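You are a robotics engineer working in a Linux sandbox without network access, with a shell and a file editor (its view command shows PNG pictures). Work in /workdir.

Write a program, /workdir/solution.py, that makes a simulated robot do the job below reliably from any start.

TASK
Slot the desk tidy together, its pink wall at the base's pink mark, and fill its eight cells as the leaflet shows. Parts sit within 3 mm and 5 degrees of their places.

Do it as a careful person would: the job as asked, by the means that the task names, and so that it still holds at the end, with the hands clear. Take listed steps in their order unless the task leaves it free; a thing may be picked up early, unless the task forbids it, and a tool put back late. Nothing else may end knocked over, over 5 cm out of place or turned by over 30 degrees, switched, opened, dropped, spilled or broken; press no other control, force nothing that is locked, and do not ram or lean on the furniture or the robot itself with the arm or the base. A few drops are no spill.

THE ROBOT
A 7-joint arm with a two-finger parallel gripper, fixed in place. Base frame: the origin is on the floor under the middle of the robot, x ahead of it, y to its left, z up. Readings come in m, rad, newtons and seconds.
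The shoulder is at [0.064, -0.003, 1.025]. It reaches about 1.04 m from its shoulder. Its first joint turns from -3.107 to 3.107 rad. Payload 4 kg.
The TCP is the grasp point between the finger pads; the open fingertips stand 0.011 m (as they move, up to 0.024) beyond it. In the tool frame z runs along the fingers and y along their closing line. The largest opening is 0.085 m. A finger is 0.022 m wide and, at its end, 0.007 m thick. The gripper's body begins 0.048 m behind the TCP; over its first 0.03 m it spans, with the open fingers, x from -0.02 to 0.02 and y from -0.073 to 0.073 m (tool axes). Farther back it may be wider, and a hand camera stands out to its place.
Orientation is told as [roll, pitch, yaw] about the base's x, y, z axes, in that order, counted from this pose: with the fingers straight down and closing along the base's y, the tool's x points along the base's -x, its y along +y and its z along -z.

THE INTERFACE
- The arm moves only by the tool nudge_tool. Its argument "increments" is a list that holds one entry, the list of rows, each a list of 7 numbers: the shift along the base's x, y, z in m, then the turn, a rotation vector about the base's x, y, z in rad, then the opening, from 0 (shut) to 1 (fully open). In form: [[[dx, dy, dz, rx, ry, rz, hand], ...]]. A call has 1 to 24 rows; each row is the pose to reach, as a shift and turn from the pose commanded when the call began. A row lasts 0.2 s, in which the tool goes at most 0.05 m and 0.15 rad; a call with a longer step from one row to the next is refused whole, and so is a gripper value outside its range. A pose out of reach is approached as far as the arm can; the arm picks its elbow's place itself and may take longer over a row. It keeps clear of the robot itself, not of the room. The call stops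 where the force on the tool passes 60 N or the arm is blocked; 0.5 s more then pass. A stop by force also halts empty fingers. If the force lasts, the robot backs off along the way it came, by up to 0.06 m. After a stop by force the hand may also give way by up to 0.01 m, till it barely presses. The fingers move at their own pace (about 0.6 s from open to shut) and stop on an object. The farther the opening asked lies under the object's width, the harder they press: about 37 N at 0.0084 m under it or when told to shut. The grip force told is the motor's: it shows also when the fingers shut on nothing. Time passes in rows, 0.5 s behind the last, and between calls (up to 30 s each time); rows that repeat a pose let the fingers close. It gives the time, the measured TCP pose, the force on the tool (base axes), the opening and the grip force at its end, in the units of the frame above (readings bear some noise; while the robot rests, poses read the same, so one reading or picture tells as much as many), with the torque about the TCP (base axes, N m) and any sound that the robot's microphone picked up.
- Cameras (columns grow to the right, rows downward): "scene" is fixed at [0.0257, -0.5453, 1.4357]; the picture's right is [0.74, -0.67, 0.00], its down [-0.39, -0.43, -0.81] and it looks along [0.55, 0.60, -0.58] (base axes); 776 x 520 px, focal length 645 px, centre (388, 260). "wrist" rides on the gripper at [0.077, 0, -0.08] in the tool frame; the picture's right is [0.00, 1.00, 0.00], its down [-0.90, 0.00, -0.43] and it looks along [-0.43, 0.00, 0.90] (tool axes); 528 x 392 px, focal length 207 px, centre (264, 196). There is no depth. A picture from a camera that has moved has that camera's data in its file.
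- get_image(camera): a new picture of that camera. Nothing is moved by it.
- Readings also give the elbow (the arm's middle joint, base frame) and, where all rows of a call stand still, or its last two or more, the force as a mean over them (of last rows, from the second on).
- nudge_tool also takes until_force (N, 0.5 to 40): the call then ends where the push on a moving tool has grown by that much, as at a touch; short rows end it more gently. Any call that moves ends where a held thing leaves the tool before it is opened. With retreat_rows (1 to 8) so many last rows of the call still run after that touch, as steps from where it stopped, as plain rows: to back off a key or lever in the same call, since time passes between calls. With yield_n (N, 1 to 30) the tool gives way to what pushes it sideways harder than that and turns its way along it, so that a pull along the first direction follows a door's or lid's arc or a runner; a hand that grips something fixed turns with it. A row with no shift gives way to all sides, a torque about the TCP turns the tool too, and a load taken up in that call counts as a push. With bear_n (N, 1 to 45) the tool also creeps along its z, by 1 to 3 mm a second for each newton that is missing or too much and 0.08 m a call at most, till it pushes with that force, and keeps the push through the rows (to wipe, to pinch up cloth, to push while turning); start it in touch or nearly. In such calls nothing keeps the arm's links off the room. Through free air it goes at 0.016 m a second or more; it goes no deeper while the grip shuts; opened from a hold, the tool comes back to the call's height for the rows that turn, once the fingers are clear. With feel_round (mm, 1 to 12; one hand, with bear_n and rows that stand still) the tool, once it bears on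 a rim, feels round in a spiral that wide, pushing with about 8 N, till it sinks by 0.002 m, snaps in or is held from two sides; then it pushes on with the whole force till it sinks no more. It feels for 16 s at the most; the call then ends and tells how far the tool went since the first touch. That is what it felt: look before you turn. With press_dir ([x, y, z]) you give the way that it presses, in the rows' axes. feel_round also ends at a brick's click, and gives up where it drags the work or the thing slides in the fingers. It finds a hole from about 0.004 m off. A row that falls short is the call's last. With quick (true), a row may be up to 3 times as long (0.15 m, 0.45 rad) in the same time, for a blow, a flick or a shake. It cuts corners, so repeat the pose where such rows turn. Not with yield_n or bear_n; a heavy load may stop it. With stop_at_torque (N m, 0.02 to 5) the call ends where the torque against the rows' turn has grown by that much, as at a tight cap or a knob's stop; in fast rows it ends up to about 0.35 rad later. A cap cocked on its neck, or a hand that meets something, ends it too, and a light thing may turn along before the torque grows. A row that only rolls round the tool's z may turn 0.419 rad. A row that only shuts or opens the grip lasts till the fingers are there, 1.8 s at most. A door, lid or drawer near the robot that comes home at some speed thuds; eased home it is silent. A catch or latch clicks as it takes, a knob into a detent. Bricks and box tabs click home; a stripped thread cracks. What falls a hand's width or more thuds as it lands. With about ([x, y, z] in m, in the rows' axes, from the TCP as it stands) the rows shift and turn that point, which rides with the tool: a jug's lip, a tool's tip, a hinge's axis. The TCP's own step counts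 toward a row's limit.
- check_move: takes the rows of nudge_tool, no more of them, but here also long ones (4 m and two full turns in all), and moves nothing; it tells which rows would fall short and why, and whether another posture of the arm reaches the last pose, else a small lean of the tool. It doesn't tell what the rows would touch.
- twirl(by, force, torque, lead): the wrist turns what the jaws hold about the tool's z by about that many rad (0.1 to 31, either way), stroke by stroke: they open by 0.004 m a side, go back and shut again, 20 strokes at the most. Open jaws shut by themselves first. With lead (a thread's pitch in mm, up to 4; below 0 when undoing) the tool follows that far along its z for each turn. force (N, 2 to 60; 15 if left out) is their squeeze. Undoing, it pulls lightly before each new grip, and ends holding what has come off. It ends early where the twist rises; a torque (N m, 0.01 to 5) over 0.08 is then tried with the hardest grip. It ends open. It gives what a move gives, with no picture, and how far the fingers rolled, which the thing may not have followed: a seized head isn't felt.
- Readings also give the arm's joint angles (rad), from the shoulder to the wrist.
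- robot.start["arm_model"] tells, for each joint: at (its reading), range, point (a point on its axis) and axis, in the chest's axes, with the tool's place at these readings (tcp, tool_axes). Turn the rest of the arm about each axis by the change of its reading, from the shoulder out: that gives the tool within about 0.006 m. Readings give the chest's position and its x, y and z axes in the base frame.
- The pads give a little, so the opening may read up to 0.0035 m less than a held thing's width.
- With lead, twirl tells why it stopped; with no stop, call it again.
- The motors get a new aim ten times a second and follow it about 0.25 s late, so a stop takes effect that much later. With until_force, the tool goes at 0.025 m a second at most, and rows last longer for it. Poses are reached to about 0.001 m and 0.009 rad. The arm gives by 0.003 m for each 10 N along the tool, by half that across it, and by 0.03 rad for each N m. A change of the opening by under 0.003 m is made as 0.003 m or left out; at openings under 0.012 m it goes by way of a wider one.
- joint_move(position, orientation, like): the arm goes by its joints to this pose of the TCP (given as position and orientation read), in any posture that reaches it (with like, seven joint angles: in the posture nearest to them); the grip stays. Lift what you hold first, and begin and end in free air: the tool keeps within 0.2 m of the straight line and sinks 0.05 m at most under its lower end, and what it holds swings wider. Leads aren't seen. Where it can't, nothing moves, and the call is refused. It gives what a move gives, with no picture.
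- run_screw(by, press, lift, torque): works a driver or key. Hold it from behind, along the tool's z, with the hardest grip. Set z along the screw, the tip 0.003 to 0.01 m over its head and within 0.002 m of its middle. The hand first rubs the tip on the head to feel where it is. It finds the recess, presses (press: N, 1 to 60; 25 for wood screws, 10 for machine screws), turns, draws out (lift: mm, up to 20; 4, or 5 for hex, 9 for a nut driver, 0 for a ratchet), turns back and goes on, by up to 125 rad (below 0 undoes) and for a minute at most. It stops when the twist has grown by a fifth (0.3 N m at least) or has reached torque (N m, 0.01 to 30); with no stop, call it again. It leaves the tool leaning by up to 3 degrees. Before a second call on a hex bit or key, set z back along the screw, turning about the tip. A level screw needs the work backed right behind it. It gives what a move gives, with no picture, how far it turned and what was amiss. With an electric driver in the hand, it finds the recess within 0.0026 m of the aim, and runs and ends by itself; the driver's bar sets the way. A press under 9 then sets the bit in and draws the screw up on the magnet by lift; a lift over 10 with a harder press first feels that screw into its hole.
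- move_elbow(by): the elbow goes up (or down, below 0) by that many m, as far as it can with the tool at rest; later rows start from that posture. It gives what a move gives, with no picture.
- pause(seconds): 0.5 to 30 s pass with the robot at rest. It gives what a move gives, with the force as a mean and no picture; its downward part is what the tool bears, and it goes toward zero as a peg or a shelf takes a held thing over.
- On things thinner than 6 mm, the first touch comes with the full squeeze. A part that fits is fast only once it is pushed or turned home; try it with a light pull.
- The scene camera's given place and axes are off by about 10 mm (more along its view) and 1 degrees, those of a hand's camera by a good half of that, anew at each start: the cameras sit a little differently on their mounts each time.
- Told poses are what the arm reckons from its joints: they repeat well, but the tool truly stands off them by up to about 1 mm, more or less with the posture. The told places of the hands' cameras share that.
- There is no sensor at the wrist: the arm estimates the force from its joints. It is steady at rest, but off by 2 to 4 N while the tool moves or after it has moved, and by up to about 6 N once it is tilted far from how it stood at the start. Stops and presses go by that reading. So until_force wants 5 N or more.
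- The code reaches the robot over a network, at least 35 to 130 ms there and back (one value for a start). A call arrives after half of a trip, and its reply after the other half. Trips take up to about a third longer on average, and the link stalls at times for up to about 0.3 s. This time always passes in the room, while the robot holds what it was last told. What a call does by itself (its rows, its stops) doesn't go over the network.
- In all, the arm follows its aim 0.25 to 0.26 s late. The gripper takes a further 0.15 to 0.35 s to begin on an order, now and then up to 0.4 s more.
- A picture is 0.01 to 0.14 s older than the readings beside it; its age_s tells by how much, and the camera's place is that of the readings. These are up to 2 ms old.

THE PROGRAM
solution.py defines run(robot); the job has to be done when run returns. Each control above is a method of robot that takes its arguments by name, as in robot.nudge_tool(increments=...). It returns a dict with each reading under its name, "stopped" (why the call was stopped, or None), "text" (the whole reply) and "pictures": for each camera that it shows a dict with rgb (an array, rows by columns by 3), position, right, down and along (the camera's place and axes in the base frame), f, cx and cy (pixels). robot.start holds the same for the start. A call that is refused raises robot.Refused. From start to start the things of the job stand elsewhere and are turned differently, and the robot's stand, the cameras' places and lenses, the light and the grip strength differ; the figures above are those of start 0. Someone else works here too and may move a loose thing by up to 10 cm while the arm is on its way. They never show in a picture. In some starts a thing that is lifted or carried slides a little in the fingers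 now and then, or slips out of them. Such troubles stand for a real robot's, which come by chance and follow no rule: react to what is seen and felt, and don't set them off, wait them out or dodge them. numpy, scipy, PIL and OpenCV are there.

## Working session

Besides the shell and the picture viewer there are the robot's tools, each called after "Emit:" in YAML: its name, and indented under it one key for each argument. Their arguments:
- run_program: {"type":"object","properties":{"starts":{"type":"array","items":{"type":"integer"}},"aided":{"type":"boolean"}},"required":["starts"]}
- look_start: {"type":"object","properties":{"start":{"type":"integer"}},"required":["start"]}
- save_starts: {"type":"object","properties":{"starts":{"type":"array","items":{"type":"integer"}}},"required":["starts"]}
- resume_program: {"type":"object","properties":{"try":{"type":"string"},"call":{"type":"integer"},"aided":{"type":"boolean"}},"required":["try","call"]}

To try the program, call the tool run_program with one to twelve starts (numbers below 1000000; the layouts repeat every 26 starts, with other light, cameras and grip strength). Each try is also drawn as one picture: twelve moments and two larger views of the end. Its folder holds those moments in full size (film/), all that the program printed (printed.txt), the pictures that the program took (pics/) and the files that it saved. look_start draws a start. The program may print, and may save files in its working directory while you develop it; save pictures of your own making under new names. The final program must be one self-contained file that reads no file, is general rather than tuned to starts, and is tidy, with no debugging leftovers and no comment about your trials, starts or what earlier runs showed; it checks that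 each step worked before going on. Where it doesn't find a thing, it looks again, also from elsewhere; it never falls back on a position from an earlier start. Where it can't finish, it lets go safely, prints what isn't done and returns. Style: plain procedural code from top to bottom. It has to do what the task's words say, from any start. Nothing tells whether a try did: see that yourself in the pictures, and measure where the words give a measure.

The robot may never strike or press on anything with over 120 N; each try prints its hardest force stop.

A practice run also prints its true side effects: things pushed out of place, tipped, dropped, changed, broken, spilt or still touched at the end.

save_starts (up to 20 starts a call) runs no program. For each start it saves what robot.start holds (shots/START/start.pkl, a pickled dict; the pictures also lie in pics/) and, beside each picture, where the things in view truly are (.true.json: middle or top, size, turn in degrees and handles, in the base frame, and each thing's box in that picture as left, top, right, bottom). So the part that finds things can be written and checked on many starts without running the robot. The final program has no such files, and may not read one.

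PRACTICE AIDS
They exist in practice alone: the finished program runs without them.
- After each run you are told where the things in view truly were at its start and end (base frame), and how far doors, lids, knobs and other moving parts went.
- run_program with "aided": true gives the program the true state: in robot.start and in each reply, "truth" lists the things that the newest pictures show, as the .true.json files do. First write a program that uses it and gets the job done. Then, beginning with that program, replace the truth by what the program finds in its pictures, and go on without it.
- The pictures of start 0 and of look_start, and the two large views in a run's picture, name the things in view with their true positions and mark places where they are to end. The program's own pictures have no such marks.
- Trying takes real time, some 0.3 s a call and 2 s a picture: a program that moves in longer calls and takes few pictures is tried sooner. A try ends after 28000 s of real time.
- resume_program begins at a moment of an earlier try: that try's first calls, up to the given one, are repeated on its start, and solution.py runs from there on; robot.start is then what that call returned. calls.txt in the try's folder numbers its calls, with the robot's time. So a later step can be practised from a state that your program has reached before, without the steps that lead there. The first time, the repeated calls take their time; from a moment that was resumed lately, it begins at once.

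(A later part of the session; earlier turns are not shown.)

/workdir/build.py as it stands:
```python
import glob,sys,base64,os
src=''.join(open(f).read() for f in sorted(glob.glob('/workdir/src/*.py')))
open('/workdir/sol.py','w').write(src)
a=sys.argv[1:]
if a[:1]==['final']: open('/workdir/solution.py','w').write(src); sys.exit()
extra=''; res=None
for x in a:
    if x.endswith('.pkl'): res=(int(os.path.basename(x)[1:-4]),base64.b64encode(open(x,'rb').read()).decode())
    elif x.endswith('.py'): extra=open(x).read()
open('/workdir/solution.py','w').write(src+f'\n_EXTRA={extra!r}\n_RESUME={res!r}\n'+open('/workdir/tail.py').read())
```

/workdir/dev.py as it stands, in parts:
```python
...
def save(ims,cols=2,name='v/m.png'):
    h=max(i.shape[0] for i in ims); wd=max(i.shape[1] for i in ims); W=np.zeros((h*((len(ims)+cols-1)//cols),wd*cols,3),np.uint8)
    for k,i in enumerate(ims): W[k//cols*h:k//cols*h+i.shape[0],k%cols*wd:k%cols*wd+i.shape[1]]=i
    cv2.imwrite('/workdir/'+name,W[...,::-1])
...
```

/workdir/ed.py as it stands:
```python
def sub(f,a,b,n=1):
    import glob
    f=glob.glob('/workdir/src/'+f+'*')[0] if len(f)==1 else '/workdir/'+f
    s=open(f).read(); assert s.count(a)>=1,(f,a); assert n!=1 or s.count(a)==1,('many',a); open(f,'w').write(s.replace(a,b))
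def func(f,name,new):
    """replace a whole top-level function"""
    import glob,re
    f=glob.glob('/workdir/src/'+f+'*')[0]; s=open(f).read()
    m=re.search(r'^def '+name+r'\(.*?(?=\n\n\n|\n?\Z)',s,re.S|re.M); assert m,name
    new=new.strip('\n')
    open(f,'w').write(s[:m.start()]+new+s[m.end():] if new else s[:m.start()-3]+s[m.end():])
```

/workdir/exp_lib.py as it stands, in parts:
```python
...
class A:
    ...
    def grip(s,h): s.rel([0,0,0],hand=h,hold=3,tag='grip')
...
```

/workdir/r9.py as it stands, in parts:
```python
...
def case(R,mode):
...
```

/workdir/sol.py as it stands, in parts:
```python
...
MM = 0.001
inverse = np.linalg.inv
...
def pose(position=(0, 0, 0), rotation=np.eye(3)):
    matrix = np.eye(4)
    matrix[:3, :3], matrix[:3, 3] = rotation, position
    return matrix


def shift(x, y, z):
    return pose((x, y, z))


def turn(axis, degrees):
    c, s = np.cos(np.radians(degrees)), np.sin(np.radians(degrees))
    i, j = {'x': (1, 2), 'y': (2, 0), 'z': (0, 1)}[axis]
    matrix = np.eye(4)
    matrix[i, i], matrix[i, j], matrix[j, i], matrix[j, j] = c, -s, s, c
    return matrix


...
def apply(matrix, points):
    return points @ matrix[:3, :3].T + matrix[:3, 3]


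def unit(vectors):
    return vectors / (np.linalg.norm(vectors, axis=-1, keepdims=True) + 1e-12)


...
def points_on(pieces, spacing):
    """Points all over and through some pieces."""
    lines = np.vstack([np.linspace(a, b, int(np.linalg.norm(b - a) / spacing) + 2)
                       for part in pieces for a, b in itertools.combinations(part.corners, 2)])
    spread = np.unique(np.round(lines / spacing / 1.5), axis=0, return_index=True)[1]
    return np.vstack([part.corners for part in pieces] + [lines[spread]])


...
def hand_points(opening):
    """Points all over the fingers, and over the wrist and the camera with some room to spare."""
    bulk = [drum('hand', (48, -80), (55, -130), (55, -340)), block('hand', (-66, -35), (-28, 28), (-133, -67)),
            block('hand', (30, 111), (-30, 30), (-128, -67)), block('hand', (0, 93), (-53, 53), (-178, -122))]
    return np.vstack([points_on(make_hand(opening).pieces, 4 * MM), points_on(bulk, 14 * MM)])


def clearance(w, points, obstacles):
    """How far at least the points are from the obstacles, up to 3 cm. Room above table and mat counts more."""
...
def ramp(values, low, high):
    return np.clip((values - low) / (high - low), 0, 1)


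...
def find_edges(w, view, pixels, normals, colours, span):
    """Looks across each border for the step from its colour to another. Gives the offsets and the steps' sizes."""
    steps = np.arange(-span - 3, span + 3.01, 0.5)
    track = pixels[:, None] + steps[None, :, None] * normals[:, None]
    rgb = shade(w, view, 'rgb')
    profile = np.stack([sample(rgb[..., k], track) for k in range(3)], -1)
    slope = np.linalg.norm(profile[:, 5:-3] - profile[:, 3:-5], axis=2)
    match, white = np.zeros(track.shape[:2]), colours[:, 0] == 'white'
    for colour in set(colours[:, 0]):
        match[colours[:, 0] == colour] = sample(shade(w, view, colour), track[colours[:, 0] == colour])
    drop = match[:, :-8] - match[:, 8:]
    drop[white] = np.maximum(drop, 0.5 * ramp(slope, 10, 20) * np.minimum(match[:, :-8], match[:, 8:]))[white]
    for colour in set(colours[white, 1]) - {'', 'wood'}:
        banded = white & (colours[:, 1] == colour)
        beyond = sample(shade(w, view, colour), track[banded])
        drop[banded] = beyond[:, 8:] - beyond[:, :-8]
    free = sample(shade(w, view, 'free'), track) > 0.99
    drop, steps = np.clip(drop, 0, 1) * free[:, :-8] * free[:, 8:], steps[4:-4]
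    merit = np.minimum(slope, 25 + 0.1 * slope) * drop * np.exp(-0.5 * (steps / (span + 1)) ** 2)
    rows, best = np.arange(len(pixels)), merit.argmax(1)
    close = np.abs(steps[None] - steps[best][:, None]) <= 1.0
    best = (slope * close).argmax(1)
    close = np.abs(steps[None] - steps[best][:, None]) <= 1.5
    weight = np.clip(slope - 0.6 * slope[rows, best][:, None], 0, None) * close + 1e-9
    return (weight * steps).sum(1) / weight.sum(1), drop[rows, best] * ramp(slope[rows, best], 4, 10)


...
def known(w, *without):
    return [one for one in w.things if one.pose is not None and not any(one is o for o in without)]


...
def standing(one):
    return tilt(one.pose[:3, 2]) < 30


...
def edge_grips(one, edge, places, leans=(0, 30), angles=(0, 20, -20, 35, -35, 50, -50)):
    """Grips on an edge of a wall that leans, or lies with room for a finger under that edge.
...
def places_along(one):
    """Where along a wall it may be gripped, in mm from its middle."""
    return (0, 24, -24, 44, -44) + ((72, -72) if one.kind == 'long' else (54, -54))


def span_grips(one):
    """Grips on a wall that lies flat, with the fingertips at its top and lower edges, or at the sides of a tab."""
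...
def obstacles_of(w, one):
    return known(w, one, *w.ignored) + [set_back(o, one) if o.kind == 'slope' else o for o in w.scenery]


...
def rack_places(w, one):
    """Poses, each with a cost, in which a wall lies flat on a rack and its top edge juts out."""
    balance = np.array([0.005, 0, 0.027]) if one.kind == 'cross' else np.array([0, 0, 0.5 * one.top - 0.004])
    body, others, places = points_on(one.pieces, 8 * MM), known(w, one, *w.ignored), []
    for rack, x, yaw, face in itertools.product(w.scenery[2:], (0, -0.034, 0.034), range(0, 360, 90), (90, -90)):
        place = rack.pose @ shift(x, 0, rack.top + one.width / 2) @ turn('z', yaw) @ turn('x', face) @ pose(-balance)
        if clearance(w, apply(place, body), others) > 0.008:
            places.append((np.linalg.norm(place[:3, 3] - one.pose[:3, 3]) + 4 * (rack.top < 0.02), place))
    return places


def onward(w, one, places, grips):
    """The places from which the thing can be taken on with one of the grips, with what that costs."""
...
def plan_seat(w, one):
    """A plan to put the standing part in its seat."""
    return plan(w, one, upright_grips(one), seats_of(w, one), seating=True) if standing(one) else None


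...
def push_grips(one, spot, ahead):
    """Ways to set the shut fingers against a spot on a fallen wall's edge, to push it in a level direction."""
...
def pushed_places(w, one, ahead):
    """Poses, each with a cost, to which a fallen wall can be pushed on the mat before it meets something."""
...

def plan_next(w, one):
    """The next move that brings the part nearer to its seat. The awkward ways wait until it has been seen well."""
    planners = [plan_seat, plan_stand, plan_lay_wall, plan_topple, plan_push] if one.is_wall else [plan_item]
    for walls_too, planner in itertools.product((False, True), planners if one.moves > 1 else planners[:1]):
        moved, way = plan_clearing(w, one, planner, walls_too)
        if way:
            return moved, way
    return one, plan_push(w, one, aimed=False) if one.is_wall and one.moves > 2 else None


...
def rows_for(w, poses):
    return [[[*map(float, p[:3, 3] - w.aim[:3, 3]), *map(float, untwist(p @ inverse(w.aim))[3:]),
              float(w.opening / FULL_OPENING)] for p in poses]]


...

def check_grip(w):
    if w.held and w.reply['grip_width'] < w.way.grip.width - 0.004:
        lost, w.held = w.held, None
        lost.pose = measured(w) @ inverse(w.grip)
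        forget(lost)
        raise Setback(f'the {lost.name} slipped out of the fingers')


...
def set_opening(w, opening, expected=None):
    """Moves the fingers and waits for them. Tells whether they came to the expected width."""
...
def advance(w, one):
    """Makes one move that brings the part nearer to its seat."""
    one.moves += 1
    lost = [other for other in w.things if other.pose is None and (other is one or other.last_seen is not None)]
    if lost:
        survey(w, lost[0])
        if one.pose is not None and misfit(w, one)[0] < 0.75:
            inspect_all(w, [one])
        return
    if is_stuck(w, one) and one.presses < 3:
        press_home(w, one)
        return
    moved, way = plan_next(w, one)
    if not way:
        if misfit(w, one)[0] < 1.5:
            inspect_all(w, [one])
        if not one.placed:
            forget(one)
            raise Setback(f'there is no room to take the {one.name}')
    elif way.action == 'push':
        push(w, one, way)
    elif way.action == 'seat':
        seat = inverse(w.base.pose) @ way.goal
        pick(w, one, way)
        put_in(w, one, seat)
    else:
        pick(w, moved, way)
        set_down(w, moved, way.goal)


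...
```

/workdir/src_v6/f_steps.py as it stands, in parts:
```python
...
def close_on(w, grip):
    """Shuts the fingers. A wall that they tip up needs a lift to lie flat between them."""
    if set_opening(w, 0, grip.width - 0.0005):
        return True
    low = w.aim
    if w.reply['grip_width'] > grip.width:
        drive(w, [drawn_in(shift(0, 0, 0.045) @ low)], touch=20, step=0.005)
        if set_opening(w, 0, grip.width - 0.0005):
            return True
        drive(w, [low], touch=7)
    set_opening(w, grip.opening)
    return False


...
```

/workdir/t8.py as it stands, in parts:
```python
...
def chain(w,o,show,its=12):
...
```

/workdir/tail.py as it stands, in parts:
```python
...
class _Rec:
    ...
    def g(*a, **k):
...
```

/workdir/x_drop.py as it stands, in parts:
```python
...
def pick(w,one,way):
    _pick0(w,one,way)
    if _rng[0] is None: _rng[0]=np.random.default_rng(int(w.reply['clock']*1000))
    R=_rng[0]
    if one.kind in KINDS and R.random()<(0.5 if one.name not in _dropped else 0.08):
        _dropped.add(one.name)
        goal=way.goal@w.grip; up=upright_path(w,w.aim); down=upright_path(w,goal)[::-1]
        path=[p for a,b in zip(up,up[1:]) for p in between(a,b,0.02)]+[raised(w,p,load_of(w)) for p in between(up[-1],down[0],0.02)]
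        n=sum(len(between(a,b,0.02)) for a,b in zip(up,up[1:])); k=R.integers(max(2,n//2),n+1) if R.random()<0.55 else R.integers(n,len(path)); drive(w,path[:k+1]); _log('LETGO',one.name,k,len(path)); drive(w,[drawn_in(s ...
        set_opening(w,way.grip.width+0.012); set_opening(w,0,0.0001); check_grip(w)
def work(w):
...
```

```bash
cd /workdir && cat > /tmp/e.py <<'E'
from ed import *
sub('b',"""    return (weight * steps).sum(1) / weight.sum(1), drop[rows, best] * ramp(slope[rows, best], 4, 10)
""","""    blur = (colours == 'black') @ (0.5, -0.5)  # black looks half a pixel smaller than it is
    return (weight * steps).sum(1) / weight.sum(1) + blur, drop[rows, best] * ramp(slope[rows, best], 4, 10)
""")
sub('c',"""    for rack, x, yaw, face in itertools.product(w.scenery[2:], (0, -0.034, 0.034), range(0, 360, 90), (90, -90)):
        place = rack.pose @ shift(x, 0, rack.top + one.width / 2) @ turn('z', yaw) @ turn('x', face) @ pose(-balance)
""","""    for rack, end, yaw, face in itertools.product(w.scenery[2:], (0, -1, 1), range(0, 360, 90), (90, -90)):
        x = rack.middle[0] + end * (np.ptp(rack.corners[:, 0]) / 2 - 0.011)
        place = rack.pose @ shift(x, 0, rack.top + one.width / 2) @ turn('z', yaw) @ turn('x', face) @ pose(-balance)
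""")
sub('d',"""def check_grip(w):
    if w.held and w.reply['grip_width'] < w.way.grip.width - 0.004:
""","""def least_width(grip):
    return grip.width - max(0.004, 0.14 * grip.width)


def check_grip(w):
    if w.held and w.reply['grip_width'] < least_width(w.way.grip):
""")
func('d','set_opening','''def set_opening(w, opening, grip=None):
    """Moves the fingers and waits for them. Tells whether they came to the opening, or to the width of the grip."""
    w.opening = opening
    low, high = (least_width(grip), grip.width + 0.0025) if grip else (opening - 0.003, opening + 0.003)
    for _ in range(3):
        w.reply = w.robot.nudge_tool(increments=rows_for(w, [w.aim] * 2))
        if low < w.reply['grip_width'] < high:
            return True
    return False
''')
s=open('src/f_steps.py').read().replace("set_opening(w, 0, grip.width - 0.0005)","set_opening(w, 0, grip)"); open('src/f_steps.py','w').write(s)
for f in ('x_drop.py','x_drop2.py'):
    s=open(f).read().replace("set_opening(w,0,0.0001)","set_opening(w,0)"); open(f,'w').write(s)
E
cp /tmp/e.py e7.py; python e7.py; grep -n "set_opening" src/*.py x_*.py | cut -c1-150; python -c "import dev"; cat r9.py | head -70
```

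```text
src/d_motion.py:65:def set_opening(w, opening, grip=None):
src/e_find.py:150:    set_opening(w, FULL_OPENING)
src/f_steps.py:21:    if set_opening(w, 0, grip):
src/f_steps.py:26:        if set_opening(w, 0, grip):
src/f_steps.py:29:    set_opening(w, grip.opening)
src/f_steps.py:77:    set_opening(w, opening)
src/f_steps.py:142:    set_opening(w, FULL_OPENING)
src/f_steps.py:240:    set_opening(w, FULL_OPENING)
x_drop.py:13:        set_opening(w,way.grip.width+0.012); set_opening(w,0); check_grip(w)
x_drop2.py:13:        set_opening(w,way.grip.width+0.012); set_opening(w,0); check_grip(w)
x_slip.py:17:            set_opening(w,0.085); travel(w,shift(0,0,0.2)@home@grip); look(w); _log('TRUTH',[t for t in _S['truth'] if 'wall' in t['name'
"""Monte Carlo: can a fallen wall be stood up?"""
from t8 import *
import re

def fine(o): P=points_on(o.pieces,0.002)*(1,0,1); return np.vstack([P+(0,0.0025,0),P-(0,0.0025,0)])
def hits(w,o):
    P=apply(o.pose,fine(o))
    for q in known(w,o)+w.scenery[2:]:
        h=apply(inverse(q.pose),P)@q.planes[:,:3].T+q.planes[:,3]
        if (np.maximum.reduceat(h,q.firsts,axis=1)<-0.0003).any(): return True
    return P[:,2].min()<0.7455
def case(R,mode):
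    k=R.choice([x for x in range(26) if x!=17]); w,P=world(k); j=R.integers(8); o=P[j]
    for q in P[:j]: q.pose=w.base.pose@q.seat; q.placed=True
    home=o.pose; a=o.pose[:3,3]; b=(w.base.pose@o.seat)[:3,3]; yaw=heading(o.seat[:,0]); o.moves=1
    for _ in range(300):
        if mode=='mat':
            c=a+(b-a)*R.random()**2+R.normal(0,0.035,3); o.pose=shift(c[0],c[1],0.749)@turn('z',yaw+R.normal(0,20))@turn('x',R.choice([90,-90]))@pose(-o.middle)
            if beyond_mat(w,c)>-0.01: continue
        elif mode=='rack':
            c=a+R.normal(0,0.03,3)*np.abs(home[:3,:3]@[0.3,1,0]); o.pose=shift(c[0],c[1],0.771 if o.kind=='long' else 0.765)@turn('z',yaw+R.normal(0,5))@turn('x',R.choice([90,-90]))@pose(-o.middle)
            near=[abs(apply(inverse(r.pose),c)[1]) for r in w.scenery[2:] if abs(apply(inverse(r.pose),c)[0])<0.045]
            if not near or not (min(near)<0.01 or sorted(near+[1])[1]<0.04): continue
        else:
            s=R.choice([1,-1]); up=R.choice([0,180]); o.pose=shift(*a[:2],0)@turn('z',yaw)@shift(R.normal(0,0.008),s*R.uniform(0.012,0.04),0)@turn('x',R.choice([1,-1])*R.uniform(25,45))@turn('x',up)@(turn('y',14) if up and o.kind=='cross' else np.eye(4))
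            Q=apply(o.pose,o.corners); low=Q[Q[:,2].argmin()]; foot=apply(o.pose,apply(o.top_edge,np.zeros(3)) if up else np.zeros(3))
            o.pose=shift(*(o.pose[:2,3]-foot[:2]),0.746-low[2])@o.pose
        if not hits(w,o): return k,w,o
for it in range(int(sys.argv[2])) if __name__=="__main__" else []:
    mode=sys.argv[3:][it%len(sys.argv[3:])]; c=case(np.random.default_rng([int(sys.argv[1]),it]),mode)
    if not c: continue
    k,w,o=c; c=apply(o.pose,o.middle); tl=round(tilt(o.pose[:3,2]))
    t0=time.time(); line=chain(w,o,False); print(it,mode,k,w.base.pose[:2,3],o.name,tl,((c-w.base.pose[:3,3])[:2]).round(2),f'{time.time()-t0:.0f}s',' '.join(re.sub(r'\[.*','',x) if x[:4]!='FAIL' else 'FAIL' for x in line)[:200],flush=True)
```

```bash
cd /workdir && cat > e7.py <<'E'
from ed import *
sub('c','''def plan_next(w, one):
''','''def stand_in(w, one):
    """Cross walls are all alike: one that can be taken as it stands, if this one has fallen clear of the tidy."""
    body, tidy = apply(one.pose, points_on(one.pieces, 8 * MM)), [o for o in w.things if o.placed]
    if one.kind != 'cross' or standing(one) or clearance(w, body, tidy) < 0.01:
        return one
    return next((o for o in known(w, *tidy) if o.kind == 'cross' and plan_seat(w, o)), one)


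def plan_next(w, one):
''')
sub('f','''    moved, way = plan_next(w, one)
''','''    twin = stand_in(w, one)
    one.pose, twin.pose = twin.pose, one.pose
    moved, way = plan_next(w, one)
''')
E
python e7.py; (python r9.py 11 24 mat rack gap > o1.txt 2>&1 &); timeout 560 python r9.py 12 24 mat rack gap > o2.txt 2>&1; cat o1.txt o2.txt | grep -c . ; cat o1.txt o2.txt | grep 'FAIL\|LOOP\|Error' | cut -c1-220
```

```text
46
9 mat 6 [0.54 0.16] cross wall 3 90 [-0.02 -0.15] 6s FAIL
21 mat 8 [0.64 0.16] yellow wall 90 [0.11 0.12] 7s FAIL
```

```bash
cd /workdir && sleep 5; grep -n 'FAIL' o1.txt o2.txt | cut -c1-100; cat > m4.py <<'E'
from r9 import *
seed,it=int(sys.argv[1]),int(sys.argv[2]); k,w,o=case(np.random.default_rng([seed,it]),sys.argv[3])
B=inverse(w.base.pose)
print(o.name,(B@o.pose).round(3),sep='\n')
im=np.full((420,1000,3),255,np.uint8)
def px(P): return np.round(np.column_stack([500-P[:,1]*1000,210-P[:,0]*1000])).astype(np.int32)
for q in [w.scenery[0]]+w.scenery[2:]+known(w):
    for p in q.pieces: cv2.polylines(im,[cv2.convexHull(px(apply(B@q.pose,p.corners)))],True,(255,0,0) if q is o else (0,0,0))
save([im],1)
o.moves=3
for edge in o.pose@o.edges:
    ahead=-unit(edge[:3,2]*(1,1,0)); pl=list(pushed_places(w,o,ahead))
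    then=edge_grips(o,o.top_edge,places_along(o),[0])+span_grips(o)[::6]
    on=onward(w,o,pl[1:],then)
    G=push_grips(o,edge[:3,3],ahead)
    print(ahead,len(pl),len(on),[round(1000*clearance(w,apply(shift(0,0,0.003)@o.pose@g.reach,hand_points(0)),obstacles_of(w,o))) for g in G])
print(chain(w,o,False))
E
f=$(grep -l 'mat 6 .*FAIL' o1.txt o2.txt); s=$([ $f = o1.txt ] && echo 11 || echo 12); python m4.py $s 9 mat; cp v/m.png v/m1.png; f=$(grep -l 'mat 8 .*FAIL' o1.txt o2.txt); s=$([ $f = o1.txt ] && echo 11 || echo 12); python m4.py $s 21 mat; python -c "
import cv2,numpy as np
cv2.imwrite('v/m.png',np.vstack([cv2.imread('v/m1.png'),cv2.imread('v/m.png')]))"
```

```text
o1.txt:9:9 mat 6 [0.54 0.16] cross wall 3 90 [-0.02 -0.15] 6s FAIL
o1.txt:21:21 mat 8 [0.64 0.16] yellow wall 90 [0.11 0.12] 7s FAIL
cross wall 3
[[ 0.94  0.    0.34 -0.03]
 [-0.34  0.    0.94 -0.18]
 [ 0.   -1.    0.   -0.01]
 [ 0.    0.    0.    1.  ]]
[-0.1 -1.  -0. ] 0 0 [-5, -7, -6, -7, -7, -5, -4, -7, -6, -7]
[ 0.34  0.94 -0.  ] 0 0 [13, 2, 10, 13, 13, 12, 3, 1, 5, 10]
[ 0.94 -0.34 -0.  ] 0 0 [13, 13, 13, 11, 2, 10, 10, 13, 11, 1]
[-0.94  0.34 -0.  ] 3 2 [-5, -6, -7, -3, -7, -7, -7, -5, -7, -7]
['FAIL cross wall 3']
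yellow wall
[[-0.04 -0.   -1.    0.14]
 [ 1.   -0.   -0.04  0.12]
 [ 0.   -1.    0.   -0.01]
 [ 0.    0.    0.    1.  ]]
[ 1.    0.04 -0.  ] 1 0 [-5, -5, -6, -7, -7, -5, -3, -7, -5, -3]
[-1.   -0.04 -0.  ] 1 0 [7, 9, -1, -3, -31, 8, 10, 9, 5, -1]
[-0.04  1.   -0.  ] 0 0 [13, 13, 7, -24, 13, 13, 13, 4, 13, 13]
[ 0.04 -1.   -0.  ] 10 0 [-3, -3, -2, -1, -3, -2, -3, -3, -3, -3]
['FAIL yellow wall']
```

View /workdir/v/m.png

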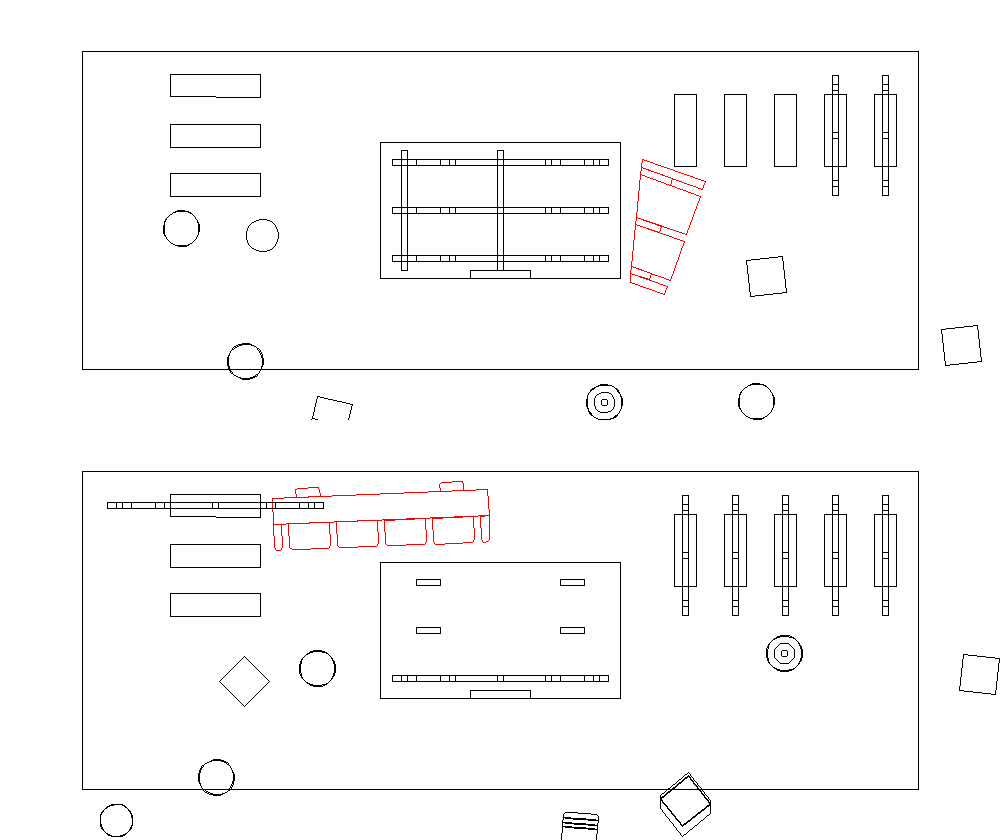

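```bash
cd /workdir && python build.py x_drop.py
```

```text
(no output)
```

Emit:
run_program:
  starts: [413,414,415,416,417,418,419,420]

```text
start 413: the program ran to its end; ended at 740 s after 411 calls; force stops 0; side effects: none; picture: runs/040_start413/film.png
truly, at the start (base frame, m): long pink wall middle [0.66, 0.395, 0.77], turned -90.0 degrees; long yellow wall middle [0.71, 0.395, 0.776], turned -90.0 degrees; long teal wall middle [0.76, 0.395, 0.782], turned -90.0 degrees; white cross wall middle [0.71, -0.075, 0.779], turned -90.0 degrees; white cross wall middle [0.71, -0.125, 0.779], turned -90.0 degrees; white cross wall middle [0.71, -0.175, 0.779], turned -90.0 degrees; white cross wall middle [0.71, -0.225, 0.779], turned -90.0 degrees; white cross wall middle [0.71, -0.275, 0.779], turned -90.0 degrees; green glue bottle middle [0.589, -0.144, 0.803], turned 169.0 degrees; orange crayon box middle [0.621, 0.374, 0.796], turned -84.0 degrees; purple glitter tube middle [0.506, 0.451, 0.796], turned 140.0 degrees; blue chalk box middle [0.401, -0.279, 0.758], turned -112.0 degrees; red poster paint pot middle [0.507, -0.148, 0.782], turned -111.0 degrees; black clip box middle [0.461, -0.224, 0.78], turned 162.0 degrees; yellow poster paint pot middle [0.613, 0.266, 0.782], turned -111.0 degrees; teal glue stick middle [0.484, 0.274, 0.787], turned 33.0 degrees
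truly, at the end (base frame, m): long pink wall middle [0.583, 0.109, 0.776], turned -90.0 degrees; long yellow wall middle [0.631, 0.109, 0.782], turned -90.0 degrees; long teal wall middle [0.679, 0.109, 0.788], turned -90.0 degrees; white cross wall middle [0.631, 0.109, 0.794], turned -90.0 degrees; white cross wall middle [0.631, 0.205, 0.794], turned -90.0 degrees; white cross wall middle [0.631, 0.061, 0.794], turned -90.0 degrees; white cross wall middle [0.631, 0.013, 0.795], turned -90.0 degrees; white cross wall middle [0.631, 0.158, 0.795], turned -90.0 degrees; green glue bottle middle [0.589, -0.144, 0.803], turned 169.0 degrees; orange crayon box middle [0.515, 0.359, 0.796], turned -30.0 degrees; purple glitter tube middle [0.506, 0.451, 0.796], turned 140.0 degrees; blue chalk box middle [0.401, -0.279, 0.758], turned -112.0 degrees; red poster paint pot middle [0.507, -0.148, 0.782], turned -111.0 degrees; black clip box middle [0.461, -0.223, 0.78], turned 163.0 degrees; yellow poster paint pot middle [0.613, 0.266, 0.782], turned -111.0 degrees; teal glue stick middle [0.484, 0.274, 0.787], turned 33.0 degrees
Setback: the yellow wall slipped out of the fingers.
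Setback: the cross wall 3 slipped out of the fingers.
Setback: the cross wall 4 slipped out of the fingers.
Setback: there is no room to take the cross wall 5.
Setback: the cross wall 5 slipped out of the fingers.
Not in place: green bottle, orange box, purple tube, blue box, black box, red pot, yellow pot, teal stick.

start 414: the program ran to its end; ended at 1328 s after 621 calls; force stops 0; side effects: none; picture: runs/040_start414/film.png
truly, at the start (base frame, m): long pink wall middle [0.66, 0.445, 0.77], turned -90.0 degrees; long yellow wall middle [0.71, 0.445, 0.776], turned -90.0 degrees; long teal wall middle [0.76, 0.445, 0.782], turned -90.0 degrees; white cross wall middle [0.71, -0.025, 0.779], turned -90.0 degrees; white cross wall middle [0.71, -0.075, 0.779], turned -90.0 degrees; white cross wall middle [0.71, -0.125, 0.779], turned -90.0 degrees; white cross wall middle [0.71, -0.175, 0.779], turned -90.0 degrees; white cross wall middle [0.71, -0.225, 0.779], turned -90.0 degrees; green glue bottle middle [0.488, -0.186, 0.803], turned -163.0 degrees; orange crayon box middle [0.436, 0.436, 0.79], turned -96.0 degrees; purple glitter tube middle [0.608, 0.477, 0.796], turned 154.0 degrees; blue chalk box middle [0.607, -0.202, 0.793], turned 176.0 degrees; red poster paint pot middle [0.521, -0.068, 0.782], turned 88.0 degrees; black clip box middle [0.601, -0.127, 0.782], turned -62.0 degrees; yellow poster paint pot middle [0.605, 0.415, 0.782], turned -23.0 degrees; teal glue stick middle [0.499, 0.338, 0.787], turned -169.0 degrees
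truly, at the end (base frame, m): long pink wall middle [0.593, 0.164, 0.776], turned -89.0 degrees; long yellow wall middle [0.641, 0.165, 0.782], turned -89.0 degrees; long teal wall middle [0.689, 0.166, 0.788], turned -89.0 degrees; white cross wall middle [0.641, 0.165, 0.794], turned -89.0 degrees; white cross wall middle [0.745, -0.043, 0.765], turned -166.0 degrees; white cross wall middle [0.448, 0.207, 0.743], turned 156.0 degrees; white cross wall middle [0.71, 0.41, 0.771], turned 80.0 degrees; white cross wall middle [0.639, 0.261, 0.794], turned -89.0 degrees; green glue bottle middle [0.506, -0.185, 0.803], turned -162.0 degrees; orange crayon box middle [0.436, 0.436, 0.79], turned -96.0 degrees; purple glitter tube middle [0.61, 0.48, 0.796], turned 155.0 degrees; blue chalk box middle [0.626, -0.198, 0.793], turned 177.0 degrees; red poster paint pot middle [0.514, 0.077, 0.782], turned 101.0 degrees; black clip box middle [0.618, -0.124, 0.782], turned -61.0 degrees; yellow poster paint pot middle [0.609, 0.418, 0.782], turned -22.0 degrees; teal glue stick middle [0.505, 0.339, 0.787], turned -168.0 degrees
Setback: the cross wall 2 slipped out of the fingers.
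Setback: the cross wall 2 slipped out of the fingers.
Setback: the cross wall 3 has shifted in the fingers.
Setback: the cross wall 4 is not where it was.
Setback: the cross wall 3 is not where it was.
Setback: the cross wall 3 is not where it was.
Setback: the cross wall 3 is not where it was.
Setback: the cross wall 3 is not where it was.
Setback: the red pot is not where it was.
Setback: the cross wall 3 is not where it was.
Setback: the cross wall 3 is not where it was.
Setback: the cross wall 3 is not where it was.
Setback: the cross wall 3 is not where it was.
Setback: the cross wall 3 is not where it was.
Setback: the cross wall 3 is not where it was.
Setback: the cross wall 3 is not where it was.
Setback: the cross wall 3 is not where it was.
Not in place: cross wall 3, cross wall 4, cross wall 5, green bottle, orange box, purple tube, blue box, black box, red pot, yellow pot, teal stick.

start 415: the program ran to its end; ended at 1129 s after 570 calls; force stops 0; side effects: none; picture: runs/040_start415/film.png
truly, at the start (base frame, m): long pink wall middle [0.56, 0.345, 0.77], turned -90.0 degrees; long yellow wall middle [0.61, 0.345, 0.776], turned -90.0 degrees; long teal wall middle [0.66, 0.345, 0.782], turned -90.0 degrees; white cross wall middle [0.61, -0.125, 0.779], turned -90.0 degrees; white cross wall middle [0.61, -0.175, 0.779], turned -90.0 degrees; white cross wall middle [0.61, -0.225, 0.779], turned -90.0 degrees; white cross wall middle [0.61, -0.275, 0.779], turned -90.0 degrees; white cross wall middle [0.61, -0.325, 0.779], turned -90.0 degrees; green glue bottle middle [0.503, -0.257, 0.803], turned -176.0 degrees; orange crayon box middle [0.506, 0.397, 0.796], turned 140.0 degrees; purple glitter tube middle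 [0.383, 0.403, 0.796], turned 14.0 degrees; blue chalk box middle [0.427, -0.424, 0.787], turned 98.0 degrees; red poster paint pot middle [0.345, -0.214, 0.776], turned 10.0 degrees; black clip box middle [0.448, -0.151, 0.782], turned -123.0 degrees; yellow poster paint pot middle [0.385, 0.341, 0.782], turned 171.0 degrees; teal glue stick middle [0.306, 0.243, 0.756], turned 89.0 degrees
truly, at the end (base frame, m): long pink wall middle [0.486, 0.06, 0.776], turned -90.0 degrees; long yellow wall middle [0.534, 0.06, 0.782], turned -90.0 degrees; long teal wall middle [0.582, 0.06, 0.788], turned -90.0 degrees; white cross wall middle [0.534, 0.061, 0.794], turned -90.0 degrees; white cross wall middle [0.627, -0.079, 0.758], turned 90.0 degrees; white cross wall middle [0.534, 0.156, 0.794], turned -90.0 degrees; white cross wall middle [0.533, -0.035, 0.794], turned -90.0 degrees; white cross wall middle [0.534, 0.108, 0.794], turned -90.0 degrees; green glue bottle middle [0.402, -0.061, 0.803], turned -150.0 degrees; orange crayon box middle [0.403, -0.314, 0.796], turned 90.0 degrees; purple glitter tube middle [0.383, 0.403, 0.796], turned 14.0 degrees; blue chalk box middle [0.427, -0.424, 0.787], turned 98.0 degrees; red poster paint pot middle [0.345, -0.214, 0.776], turned 10.0 degrees; black clip box middle [0.448, -0.151, 0.782], turned -123.0 degrees; yellow poster paint pot middle [0.385, 0.341, 0.782], turned 171.0 degrees; teal glue stick middle [0.306, 0.243, 0.756], turned 89.0 degrees
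Setback: the teal wall slipped out of the fingers.
Setback: the cross wall 1 slipped out of the fingers.
Setback: the cross wall 2 slipped out of the fingers.
Setback: the cross wall 4 slipped out of the fingers.
Setback: there is no room to take the cross wall 5.
Setback: the cross wall 5 slipped out of the fingers.
Setback: there is no room to take the cross wall 5.
Setback: there is no room to take the cross wall 5.
Setback: there is no room to take the cross wall 5.
Setback: there is no room to take the cross wall 5.
Setback: there is no room to take the cross wall 5.
Setback: there is no room to take the cross wall 5.
Setback: there is no room to take the cross wall 5.
Setback: there is no room to take the cross wall 5.
Setback: there is no room to take the cross wall 5.
Setback: there is no room to take the cross wall 5.
Setback: there is no room to take the cross wall 5.
Setback: there is no room to take the cross wall 5.
Setback: there is no room to take the cross wall 5.
Not in place: cross wall 5, green bottle, orange box, purple tube, blue box, black box, red pot, yellow pot, teal stick.

start 416: the program ran to its end; ended at 771 s after 422 calls; force stops 0; side effects: none; picture: runs/040_start416/film.png
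truly, at the start (base frame, m): long pink wall middle [0.66, 0.445, 0.77], turned -90.0 degrees; long yellow wall middle [0.71, 0.445, 0.776], turned -90.0 degrees; long teal wall middle [0.76, 0.445, 0.782], turned -90.0 degrees; white cross wall middle [0.71, -0.025, 0.779], turned -90.0 degrees; white cross wall middle [0.71, -0.075, 0.779], turned -90.0 degrees; white cross wall middle [0.71, -0.125, 0.779], turned -90.0 degrees; white cross wall middle [0.71, -0.175, 0.779], turned -90.0 degrees; white cross wall middle [0.71, -0.225, 0.779], turned -90.0 degrees; green glue bottle middle [0.502, -0.096, 0.803], turned -174.0 degrees; orange crayon box middle [0.612, 0.441, 0.796], turned -40.0 degrees; purple glitter tube middle [0.48, 0.489, 0.796], turned 120.0 degrees; blue chalk box middle [0.572, -0.343, 0.758], turned 86.0 degrees; red poster paint pot middle [0.508, -0.186, 0.782], turned 123.0 degrees; black clip box middle [0.614, -0.134, 0.782], turned -11.0 degrees; yellow poster paint pot middle [0.413, 0.331, 0.758], turned -85.0 degrees; teal glue stick middle [0.616, 0.368, 0.787], turned 123.0 degrees
truly, at the end (base frame, m): long pink wall middle [0.585, 0.16, 0.776], turned 90.0 degrees; long yellow wall middle [0.633, 0.159, 0.782], turned -90.0 degrees; long teal wall middle [0.681, 0.159, 0.788], turned -90.0 degrees; white cross wall middle [0.633, 0.16, 0.794], turned -90.0 degrees; white cross wall middle [0.633, 0.111, 0.794], turned -90.0 degrees; white cross wall middle [0.633, 0.256, 0.794], turned -90.0 degrees; white cross wall middle [0.633, 0.064, 0.794], turned -90.0 degrees; white cross wall middle [0.633, 0.208, 0.794], turned -90.0 degrees; green glue bottle middle [0.502, -0.096, 0.803], turned -174.0 degrees; orange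 crayon box middle [0.516, 0.387, 0.796], turned -60.0 degrees; purple glitter tube middle [0.481, 0.49, 0.796], turned 120.0 degrees; blue chalk box middle [0.572, -0.343, 0.758], turned 86.0 degrees; red poster paint pot middle [0.508, -0.186, 0.782], turned 123.0 degrees; black clip box middle [0.598, 0.358, 0.782], turned 30.0 degrees; yellow poster paint pot middle [0.413, 0.331, 0.758], turned -85.0 degrees; teal glue stick middle [0.514, -0.006, 0.787], turned 92.0 degrees
Setback: the pink wall slipped out of the fingers.
Setback: the teal stick is not where it was.
Setback: the cross wall 1 slipped out of the fingers.
Setback: the cross wall 2 slipped out of the fingers.
Setback: there is no room to take the cross wall 5.
Not in place: green bottle, orange box, purple tube, blue box, black box, red pot, yellow pot, teal stick.

start 417: the program ran to its end; ended at 1383 s after 693 calls; force stops 0; side effects: none; picture: runs/040_start417/film.png
truly, at the start (base frame, m): long pink wall middle [0.66, 0.345, 0.77], turned -90.0 degrees; long yellow wall middle [0.71, 0.345, 0.776], turned -90.0 degrees; long teal wall middle [0.76, 0.345, 0.782], turned -90.0 degrees; white cross wall middle [0.71, -0.125, 0.779], turned -90.0 degrees; white cross wall middle [0.71, -0.175, 0.779], turned -90.0 degrees; white cross wall middle [0.71, -0.225, 0.779], turned -90.0 degrees; white cross wall middle [0.71, -0.275, 0.779], turned -90.0 degrees; white cross wall middle [0.71, -0.325, 0.779], turned -90.0 degrees; green glue bottle middle [0.609, -0.103, 0.803], turned -179.0 degrees; orange crayon box middle [0.568, 0.348, 0.796], turned -26.0 degrees; purple glitter tube middle [0.607, 0.286, 0.796], turned 73.0 degrees; blue chalk box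 middle [0.645, -0.403, 0.787], turned -74.0 degrees; red poster paint pot middle [0.507, -0.199, 0.782], turned 177.0 degrees; black clip box middle [0.443, -0.087, 0.776], turned 33.0 degrees; yellow poster paint pot middle [0.408, 0.333, 0.758], turned -83.0 degrees; teal glue stick middle [0.596, 0.405, 0.787], turned 102.0 degrees
truly, at the end (base frame, m): long pink wall middle [0.585, 0.06, 0.776], turned 90.0 degrees; long yellow wall middle [0.633, 0.06, 0.782], turned -90.0 degrees; long teal wall middle [0.681, 0.061, 0.788], turned 90.0 degrees; white cross wall middle [0.633, 0.06, 0.794], turned -90.0 degrees; white cross wall middle [0.633, 0.156, 0.794], turned -90.0 degrees; white cross wall middle [0.633, -0.036, 0.794], turned -90.0 degrees; white cross wall middle [0.633, 0.108, 0.794], turned -90.0 degrees; white cross wall middle [0.715, -0.388, 0.746], turned 90.0 degrees; green glue bottle middle [0.609, -0.103, 0.803], turned -179.0 degrees; orange crayon box middle [0.542, 0.219, 0.796], turned -60.0 degrees; purple glitter tube middle [0.542, -0.314, 0.796], turned 24.0 degrees; blue chalk box middle [0.543, 0.331, 0.793], turned 60.0 degrees; red poster paint pot middle [0.507, -0.199, 0.782], turned 177.0 degrees; black clip box middle [0.443, -0.087, 0.776], turned 33.0 degrees; yellow poster paint pot middle [0.408, 0.333, 0.758], turned -83.0 degrees; teal glue stick middle [0.596, 0.405, 0.787], turned 102.0 degrees
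Setback: the pink wall slipped out of the fingers.
Setback: the cross wall 2 slipped out of the fingers.
Setback: the cross wall 5 slipped out of the fingers.
Setback: the cross wall 5 is not where it was.
Setback: the cross wall 5 is not where it was.
Setback: the cross wall 5 is not where it was.
Setback: the cross wall 5 is not where it was.
Setback: the cross wall 5 is not where it was.
Setback: the fingers did not get hold of the cross wall 5.
Setback: the fingers did not get hold of the cross wall 5.
Setback: the cross wall 5 is not where it was.
Setback: the cross wall 5 is not where it was.
Setback: the cross wall 5 is not where it was.
Setback: the cross wall 5 is not where it was.
Setback: the cross wall 5 is not where it was.
Setback: the cross wall 5 is not where it was.
Not in place: cross wall 5, green bottle, orange box, purple tube, blue box, black box, red pot, yellow pot, teal stick.

start 418: the program ran to its end; ended at 1045 s after 568 calls; force stops 0; side effects: none; picture: runs/040_start418/film.png
truly, at the start (base frame, m): long pink wall middle [0.61, 0.395, 0.77], turned -90.0 degrees; long yellow wall middle [0.66, 0.395, 0.776], turned -90.0 degrees; long teal wall middle [0.71, 0.395, 0.782], turned -90.0 degrees; white cross wall middle [0.66, -0.075, 0.779], turned -90.0 degrees; white cross wall middle [0.66, -0.125, 0.779], turned -90.0 degrees; white cross wall middle [0.66, -0.175, 0.779], turned -90.0 degrees; white cross wall middle [0.66, -0.225, 0.779], turned -90.0 degrees; white cross wall middle [0.66, -0.275, 0.779], turned -90.0 degrees; green glue bottle middle [0.428, -0.165, 0.803], turned -175.0 degrees; orange crayon box middle [0.527, 0.353, 0.796], turned 46.0 degrees; purple glitter tube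 middle [0.507, 0.459, 0.796], turned -159.0 degrees; blue chalk box middle [0.484, -0.28, 0.793], turned -112.0 degrees; red poster paint pot middle [0.402, -0.023, 0.776], turned 19.0 degrees; black clip box middle [0.561, -0.095, 0.782], turned 12.0 degrees; yellow poster paint pot middle [0.569, 0.45, 0.782], turned 146.0 degrees; teal glue stick middle [0.475, 0.258, 0.787], turned -38.0 degrees
truly, at the end (base frame, m): long pink wall middle [0.532, 0.11, 0.776], turned 90.0 degrees; long yellow wall middle [0.58, 0.11, 0.782], turned -90.0 degrees; long teal wall middle [0.628, 0.11, 0.788], turned -90.0 degrees; white cross wall middle [0.58, 0.11, 0.794], turned -90.0 degrees; white cross wall middle [0.581, 0.206, 0.794], turned -90.0 degrees; white cross wall middle [0.58, 0.062, 0.794], turned -90.0 degrees; white cross wall middle [0.58, 0.014, 0.794], turned -90.0 degrees; white cross wall middle [0.581, 0.158, 0.794], turned -90.0 degrees; green glue bottle middle [0.428, -0.165, 0.803], turned -175.0 degrees; orange crayon box middle [0.457, 0.078, 0.796], turned 0.0 degrees; purple glitter tube middle [0.507, 0.459, 0.796], turned -159.0 degrees; blue chalk box middle [0.484, -0.28, 0.793], turned -112.0 degrees; red poster paint pot middle [0.402, -0.023, 0.776], turned 19.0 degrees; black clip box middle [0.561, -0.095, 0.782], turned 12.0 degrees; yellow poster paint pot middle [0.457, 0.162, 0.782], turned 144.0 degrees; teal glue stick middle [0.475, 0.258, 0.787], turned -38.0 degrees
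Setback: the pink wall slipped out of the fingers.
Setback: the pink wall slipped out of the fingers.
Setback: the arm stopped short.
Setback: the yellow wall slipped out of the fingers.
Setback: the teal wall slipped out of the fingers.
Setback: the teal wall slipped out of the fingers.
Setback: the cross wall 2 slipped out of the fingers.
Setback: the cross wall 3 slipped out of the fingers.
Setback: there is no room to take the cross wall 5.
Setback: the cross wall 5 slipped out of the fingers.
Not in place: green bottle, orange box, purple tube, blue box, black box, red pot, yellow pot, teal stick.

start 419: the program ran to its end; ended at 1504 s after 817 calls; force stops 0; side effects: none; picture: runs/040_start419/film.png
truly, at the start (base frame, m): long pink wall middle [0.56, 0.495, 0.77], turned -90.0 degrees; long yellow wall middle [0.61, 0.495, 0.776], turned -90.0 degrees; long teal wall middle [0.66, 0.495, 0.782], turned -90.0 degrees; white cross wall middle [0.61, 0.025, 0.779], turned -90.0 degrees; white cross wall middle [0.61, -0.025, 0.779], turned -90.0 degrees; white cross wall middle [0.61, -0.075, 0.779], turned -90.0 degrees; white cross wall middle [0.61, -0.125, 0.779], turned -90.0 degrees; white cross wall middle [0.61, -0.175, 0.779], turned -90.0 degrees; green glue bottle middle [0.391, 0.104, 0.803], turned -89.0 degrees; orange crayon box middle [0.411, 0.404, 0.796], turned 171.0 degrees; purple glitter tube middle [0.408, 0.507, 0.796], turned 29.0 degrees; blue chalk box middle [0.587, -0.268, 0.787], turned -148.0 degrees; red poster paint pot middle [0.503, -0.036, 0.782], turned -39.0 degrees; black clip box middle [0.376, -0.018, 0.782], turned -22.0 degrees; yellow poster paint pot middle [0.511, 0.5, 0.782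], turned -47.0 degrees; teal glue stick middle [0.502, 0.425, 0.787], turned 172.0 degrees
truly, at the end (base frame, m): long pink wall middle [0.481, 0.219, 0.776], turned -88.0 degrees; long yellow wall middle [0.529, 0.221, 0.782], turned -88.0 degrees; long teal wall middle [0.577, 0.222, 0.788], turned -88.0 degrees; white cross wall middle [0.527, 0.269, 0.794], turned -88.0 degrees; white cross wall middle [0.515, 0.566, 0.761], turned -89.0 degrees; white cross wall middle [0.529, 0.221, 0.794], turned -88.0 degrees; white cross wall middle [0.526, 0.317, 0.794], turned -88.0 degrees; white cross wall middle [0.532, 0.125, 0.794], turned -88.0 degrees; green glue bottle middle [0.391, 0.104, 0.803], turned -89.0 degrees; orange crayon box middle [0.411, 0.404, 0.796], turned 171.0 degrees; purple glitter tube middle [0.408, 0.507, 0.796], turned 28.0 degrees; blue chalk box middle [0.587, -0.268, 0.787], turned -148.0 degrees; red poster paint pot middle [0.456, -0.144, 0.782], turned -75.0 degrees; black clip box middle [0.376, -0.018, 0.782], turned -22.0 degrees; yellow poster paint pot middle [0.511, 0.5, 0.782], turned -47.0 degrees; teal glue stick middle [0.502, 0.425, 0.787], turned 171.0 degrees
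Setback: the teal wall slipped out of the fingers.
Setback: the cross wall 1 slipped out of the fingers.
Setback: the fingers did not get hold of the cross wall 1.
Setback: the fingers did not get hold of the cross wall 1.
Setback: the cross wall 2 slipped out of the fingers.
Setback: the cross wall 3 slipped out of the fingers.
Setback: there is no room to take the cross wall 4.
Setback: the cross wall 4 slipped out of the fingers.
Setback: there is no room to take the cross wall 5.
Setback: the cross wall 5 slipped out of the fingers.
Setback: the cross wall 5 slipped out of the fingers.
Setback: the cross wall 5 slipped out of the fingers.
Setback: the cross wall 5 slipped out of the fingers.
Setback: the cross wall 5 slipped out of the fingers.
Setback: the cross wall 5 slipped out of the fingers.
Not in place: cross wall 5, green bottle, orange box, purple tube, blue box, black box, red pot, yellow pot, teal stick.

start 420: the program ran to its end; ended at 1068 s after 571 calls; force stops 0; side effects: none; picture: runs/040_start420/film.png
truly, at the start (base frame, m): long pink wall middle [0.56, 0.445, 0.77], turned -90.0 degrees; long yellow wall middle [0.61, 0.445, 0.776], turned -90.0 degrees; long teal wall middle [0.66, 0.445, 0.782], turned -90.0 degrees; white cross wall middle [0.61, -0.025, 0.779], turned -90.0 degrees; white cross wall middle [0.61, -0.075, 0.779], turned -90.0 degrees; white cross wall middle [0.61, -0.125, 0.779], turned -90.0 degrees; white cross wall middle [0.61, -0.175, 0.779], turned -90.0 degrees; white cross wall middle [0.61, -0.225, 0.779], turned -90.0 degrees; green glue bottle middle [0.477, -0.04, 0.803], turned 144.0 degrees; orange crayon box middle [0.459, 0.521, 0.796], turned 73.0 degrees; purple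 glitter tube middle [0.33, 0.444, 0.79], turned -143.0 degrees; blue chalk box middle [0.47, -0.248, 0.793], turned -95.0 degrees; red poster paint pot middle [0.382, -0.061, 0.782], turned 143.0 degrees; black clip box middle [0.343, 0.03, 0.776], turned -177.0 degrees; yellow poster paint pot middle [0.308, 0.505, 0.758], turned 91.0 degrees; teal glue stick middle [0.308, 0.316, 0.756], turned 89.0 degrees
truly, at the end (base frame, m): long pink wall middle [0.484, 0.161, 0.776], turned -90.0 degrees; long yellow wall middle [0.532, 0.16, 0.782], turned -90.0 degrees; long teal wall middle [0.58, 0.16, 0.788], turned -90.0 degrees; white cross wall middle [0.532, 0.113, 0.794], turned -90.0 degrees; white cross wall middle [0.532, 0.16, 0.794], turned -90.0 degrees; white cross wall middle [0.532, 0.208, 0.794], turned -90.0 degrees; white cross wall middle [0.532, 0.256, 0.794], turned -90.0 degrees; white cross wall middle [0.531, 0.064, 0.794], turned -90.0 degrees; green glue bottle middle [0.43, -0.146, 0.803], turned 120.0 degrees; orange crayon box middle [0.459, 0.521, 0.796], turned 73.0 degrees; purple glitter tube middle [0.33, 0.444, 0.79], turned -143.0 degrees; blue chalk box middle [0.47, -0.248, 0.793], turned -95.0 degrees; red poster paint pot middle [0.382, -0.061, 0.782], turned 143.0 degrees; black clip box middle [0.343, 0.03, 0.776], turned -177.0 degrees; yellow poster paint pot middle [0.308, 0.505, 0.758], turned 91.0 degrees; teal glue stick middle [0.308, 0.316, 0.756], turned 89.0 degrees
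Setback: the pink wall slipped out of the fingers.
Setback: the teal wall slipped out of the fingers.
Setback: the teal wall is not where it was.
Setback: the cross wall 1 slipped out of the fingers.
Setback: the cross wall 2 slipped out of the fingers.
Setback: the cross wall 3 slipped out of the fingers.
Setback: there is no room to take the cross wall 4.
Setback: the cross wall 4 slipped out of the fingers.
Setback: there is no room to take the cross wall 5.
Setback: the cross wall 5 slipped out of the fingers.
Not in place: green bottle, orange box, purple tube, blue box, black box, red pot, yellow pot, teal stick.
```

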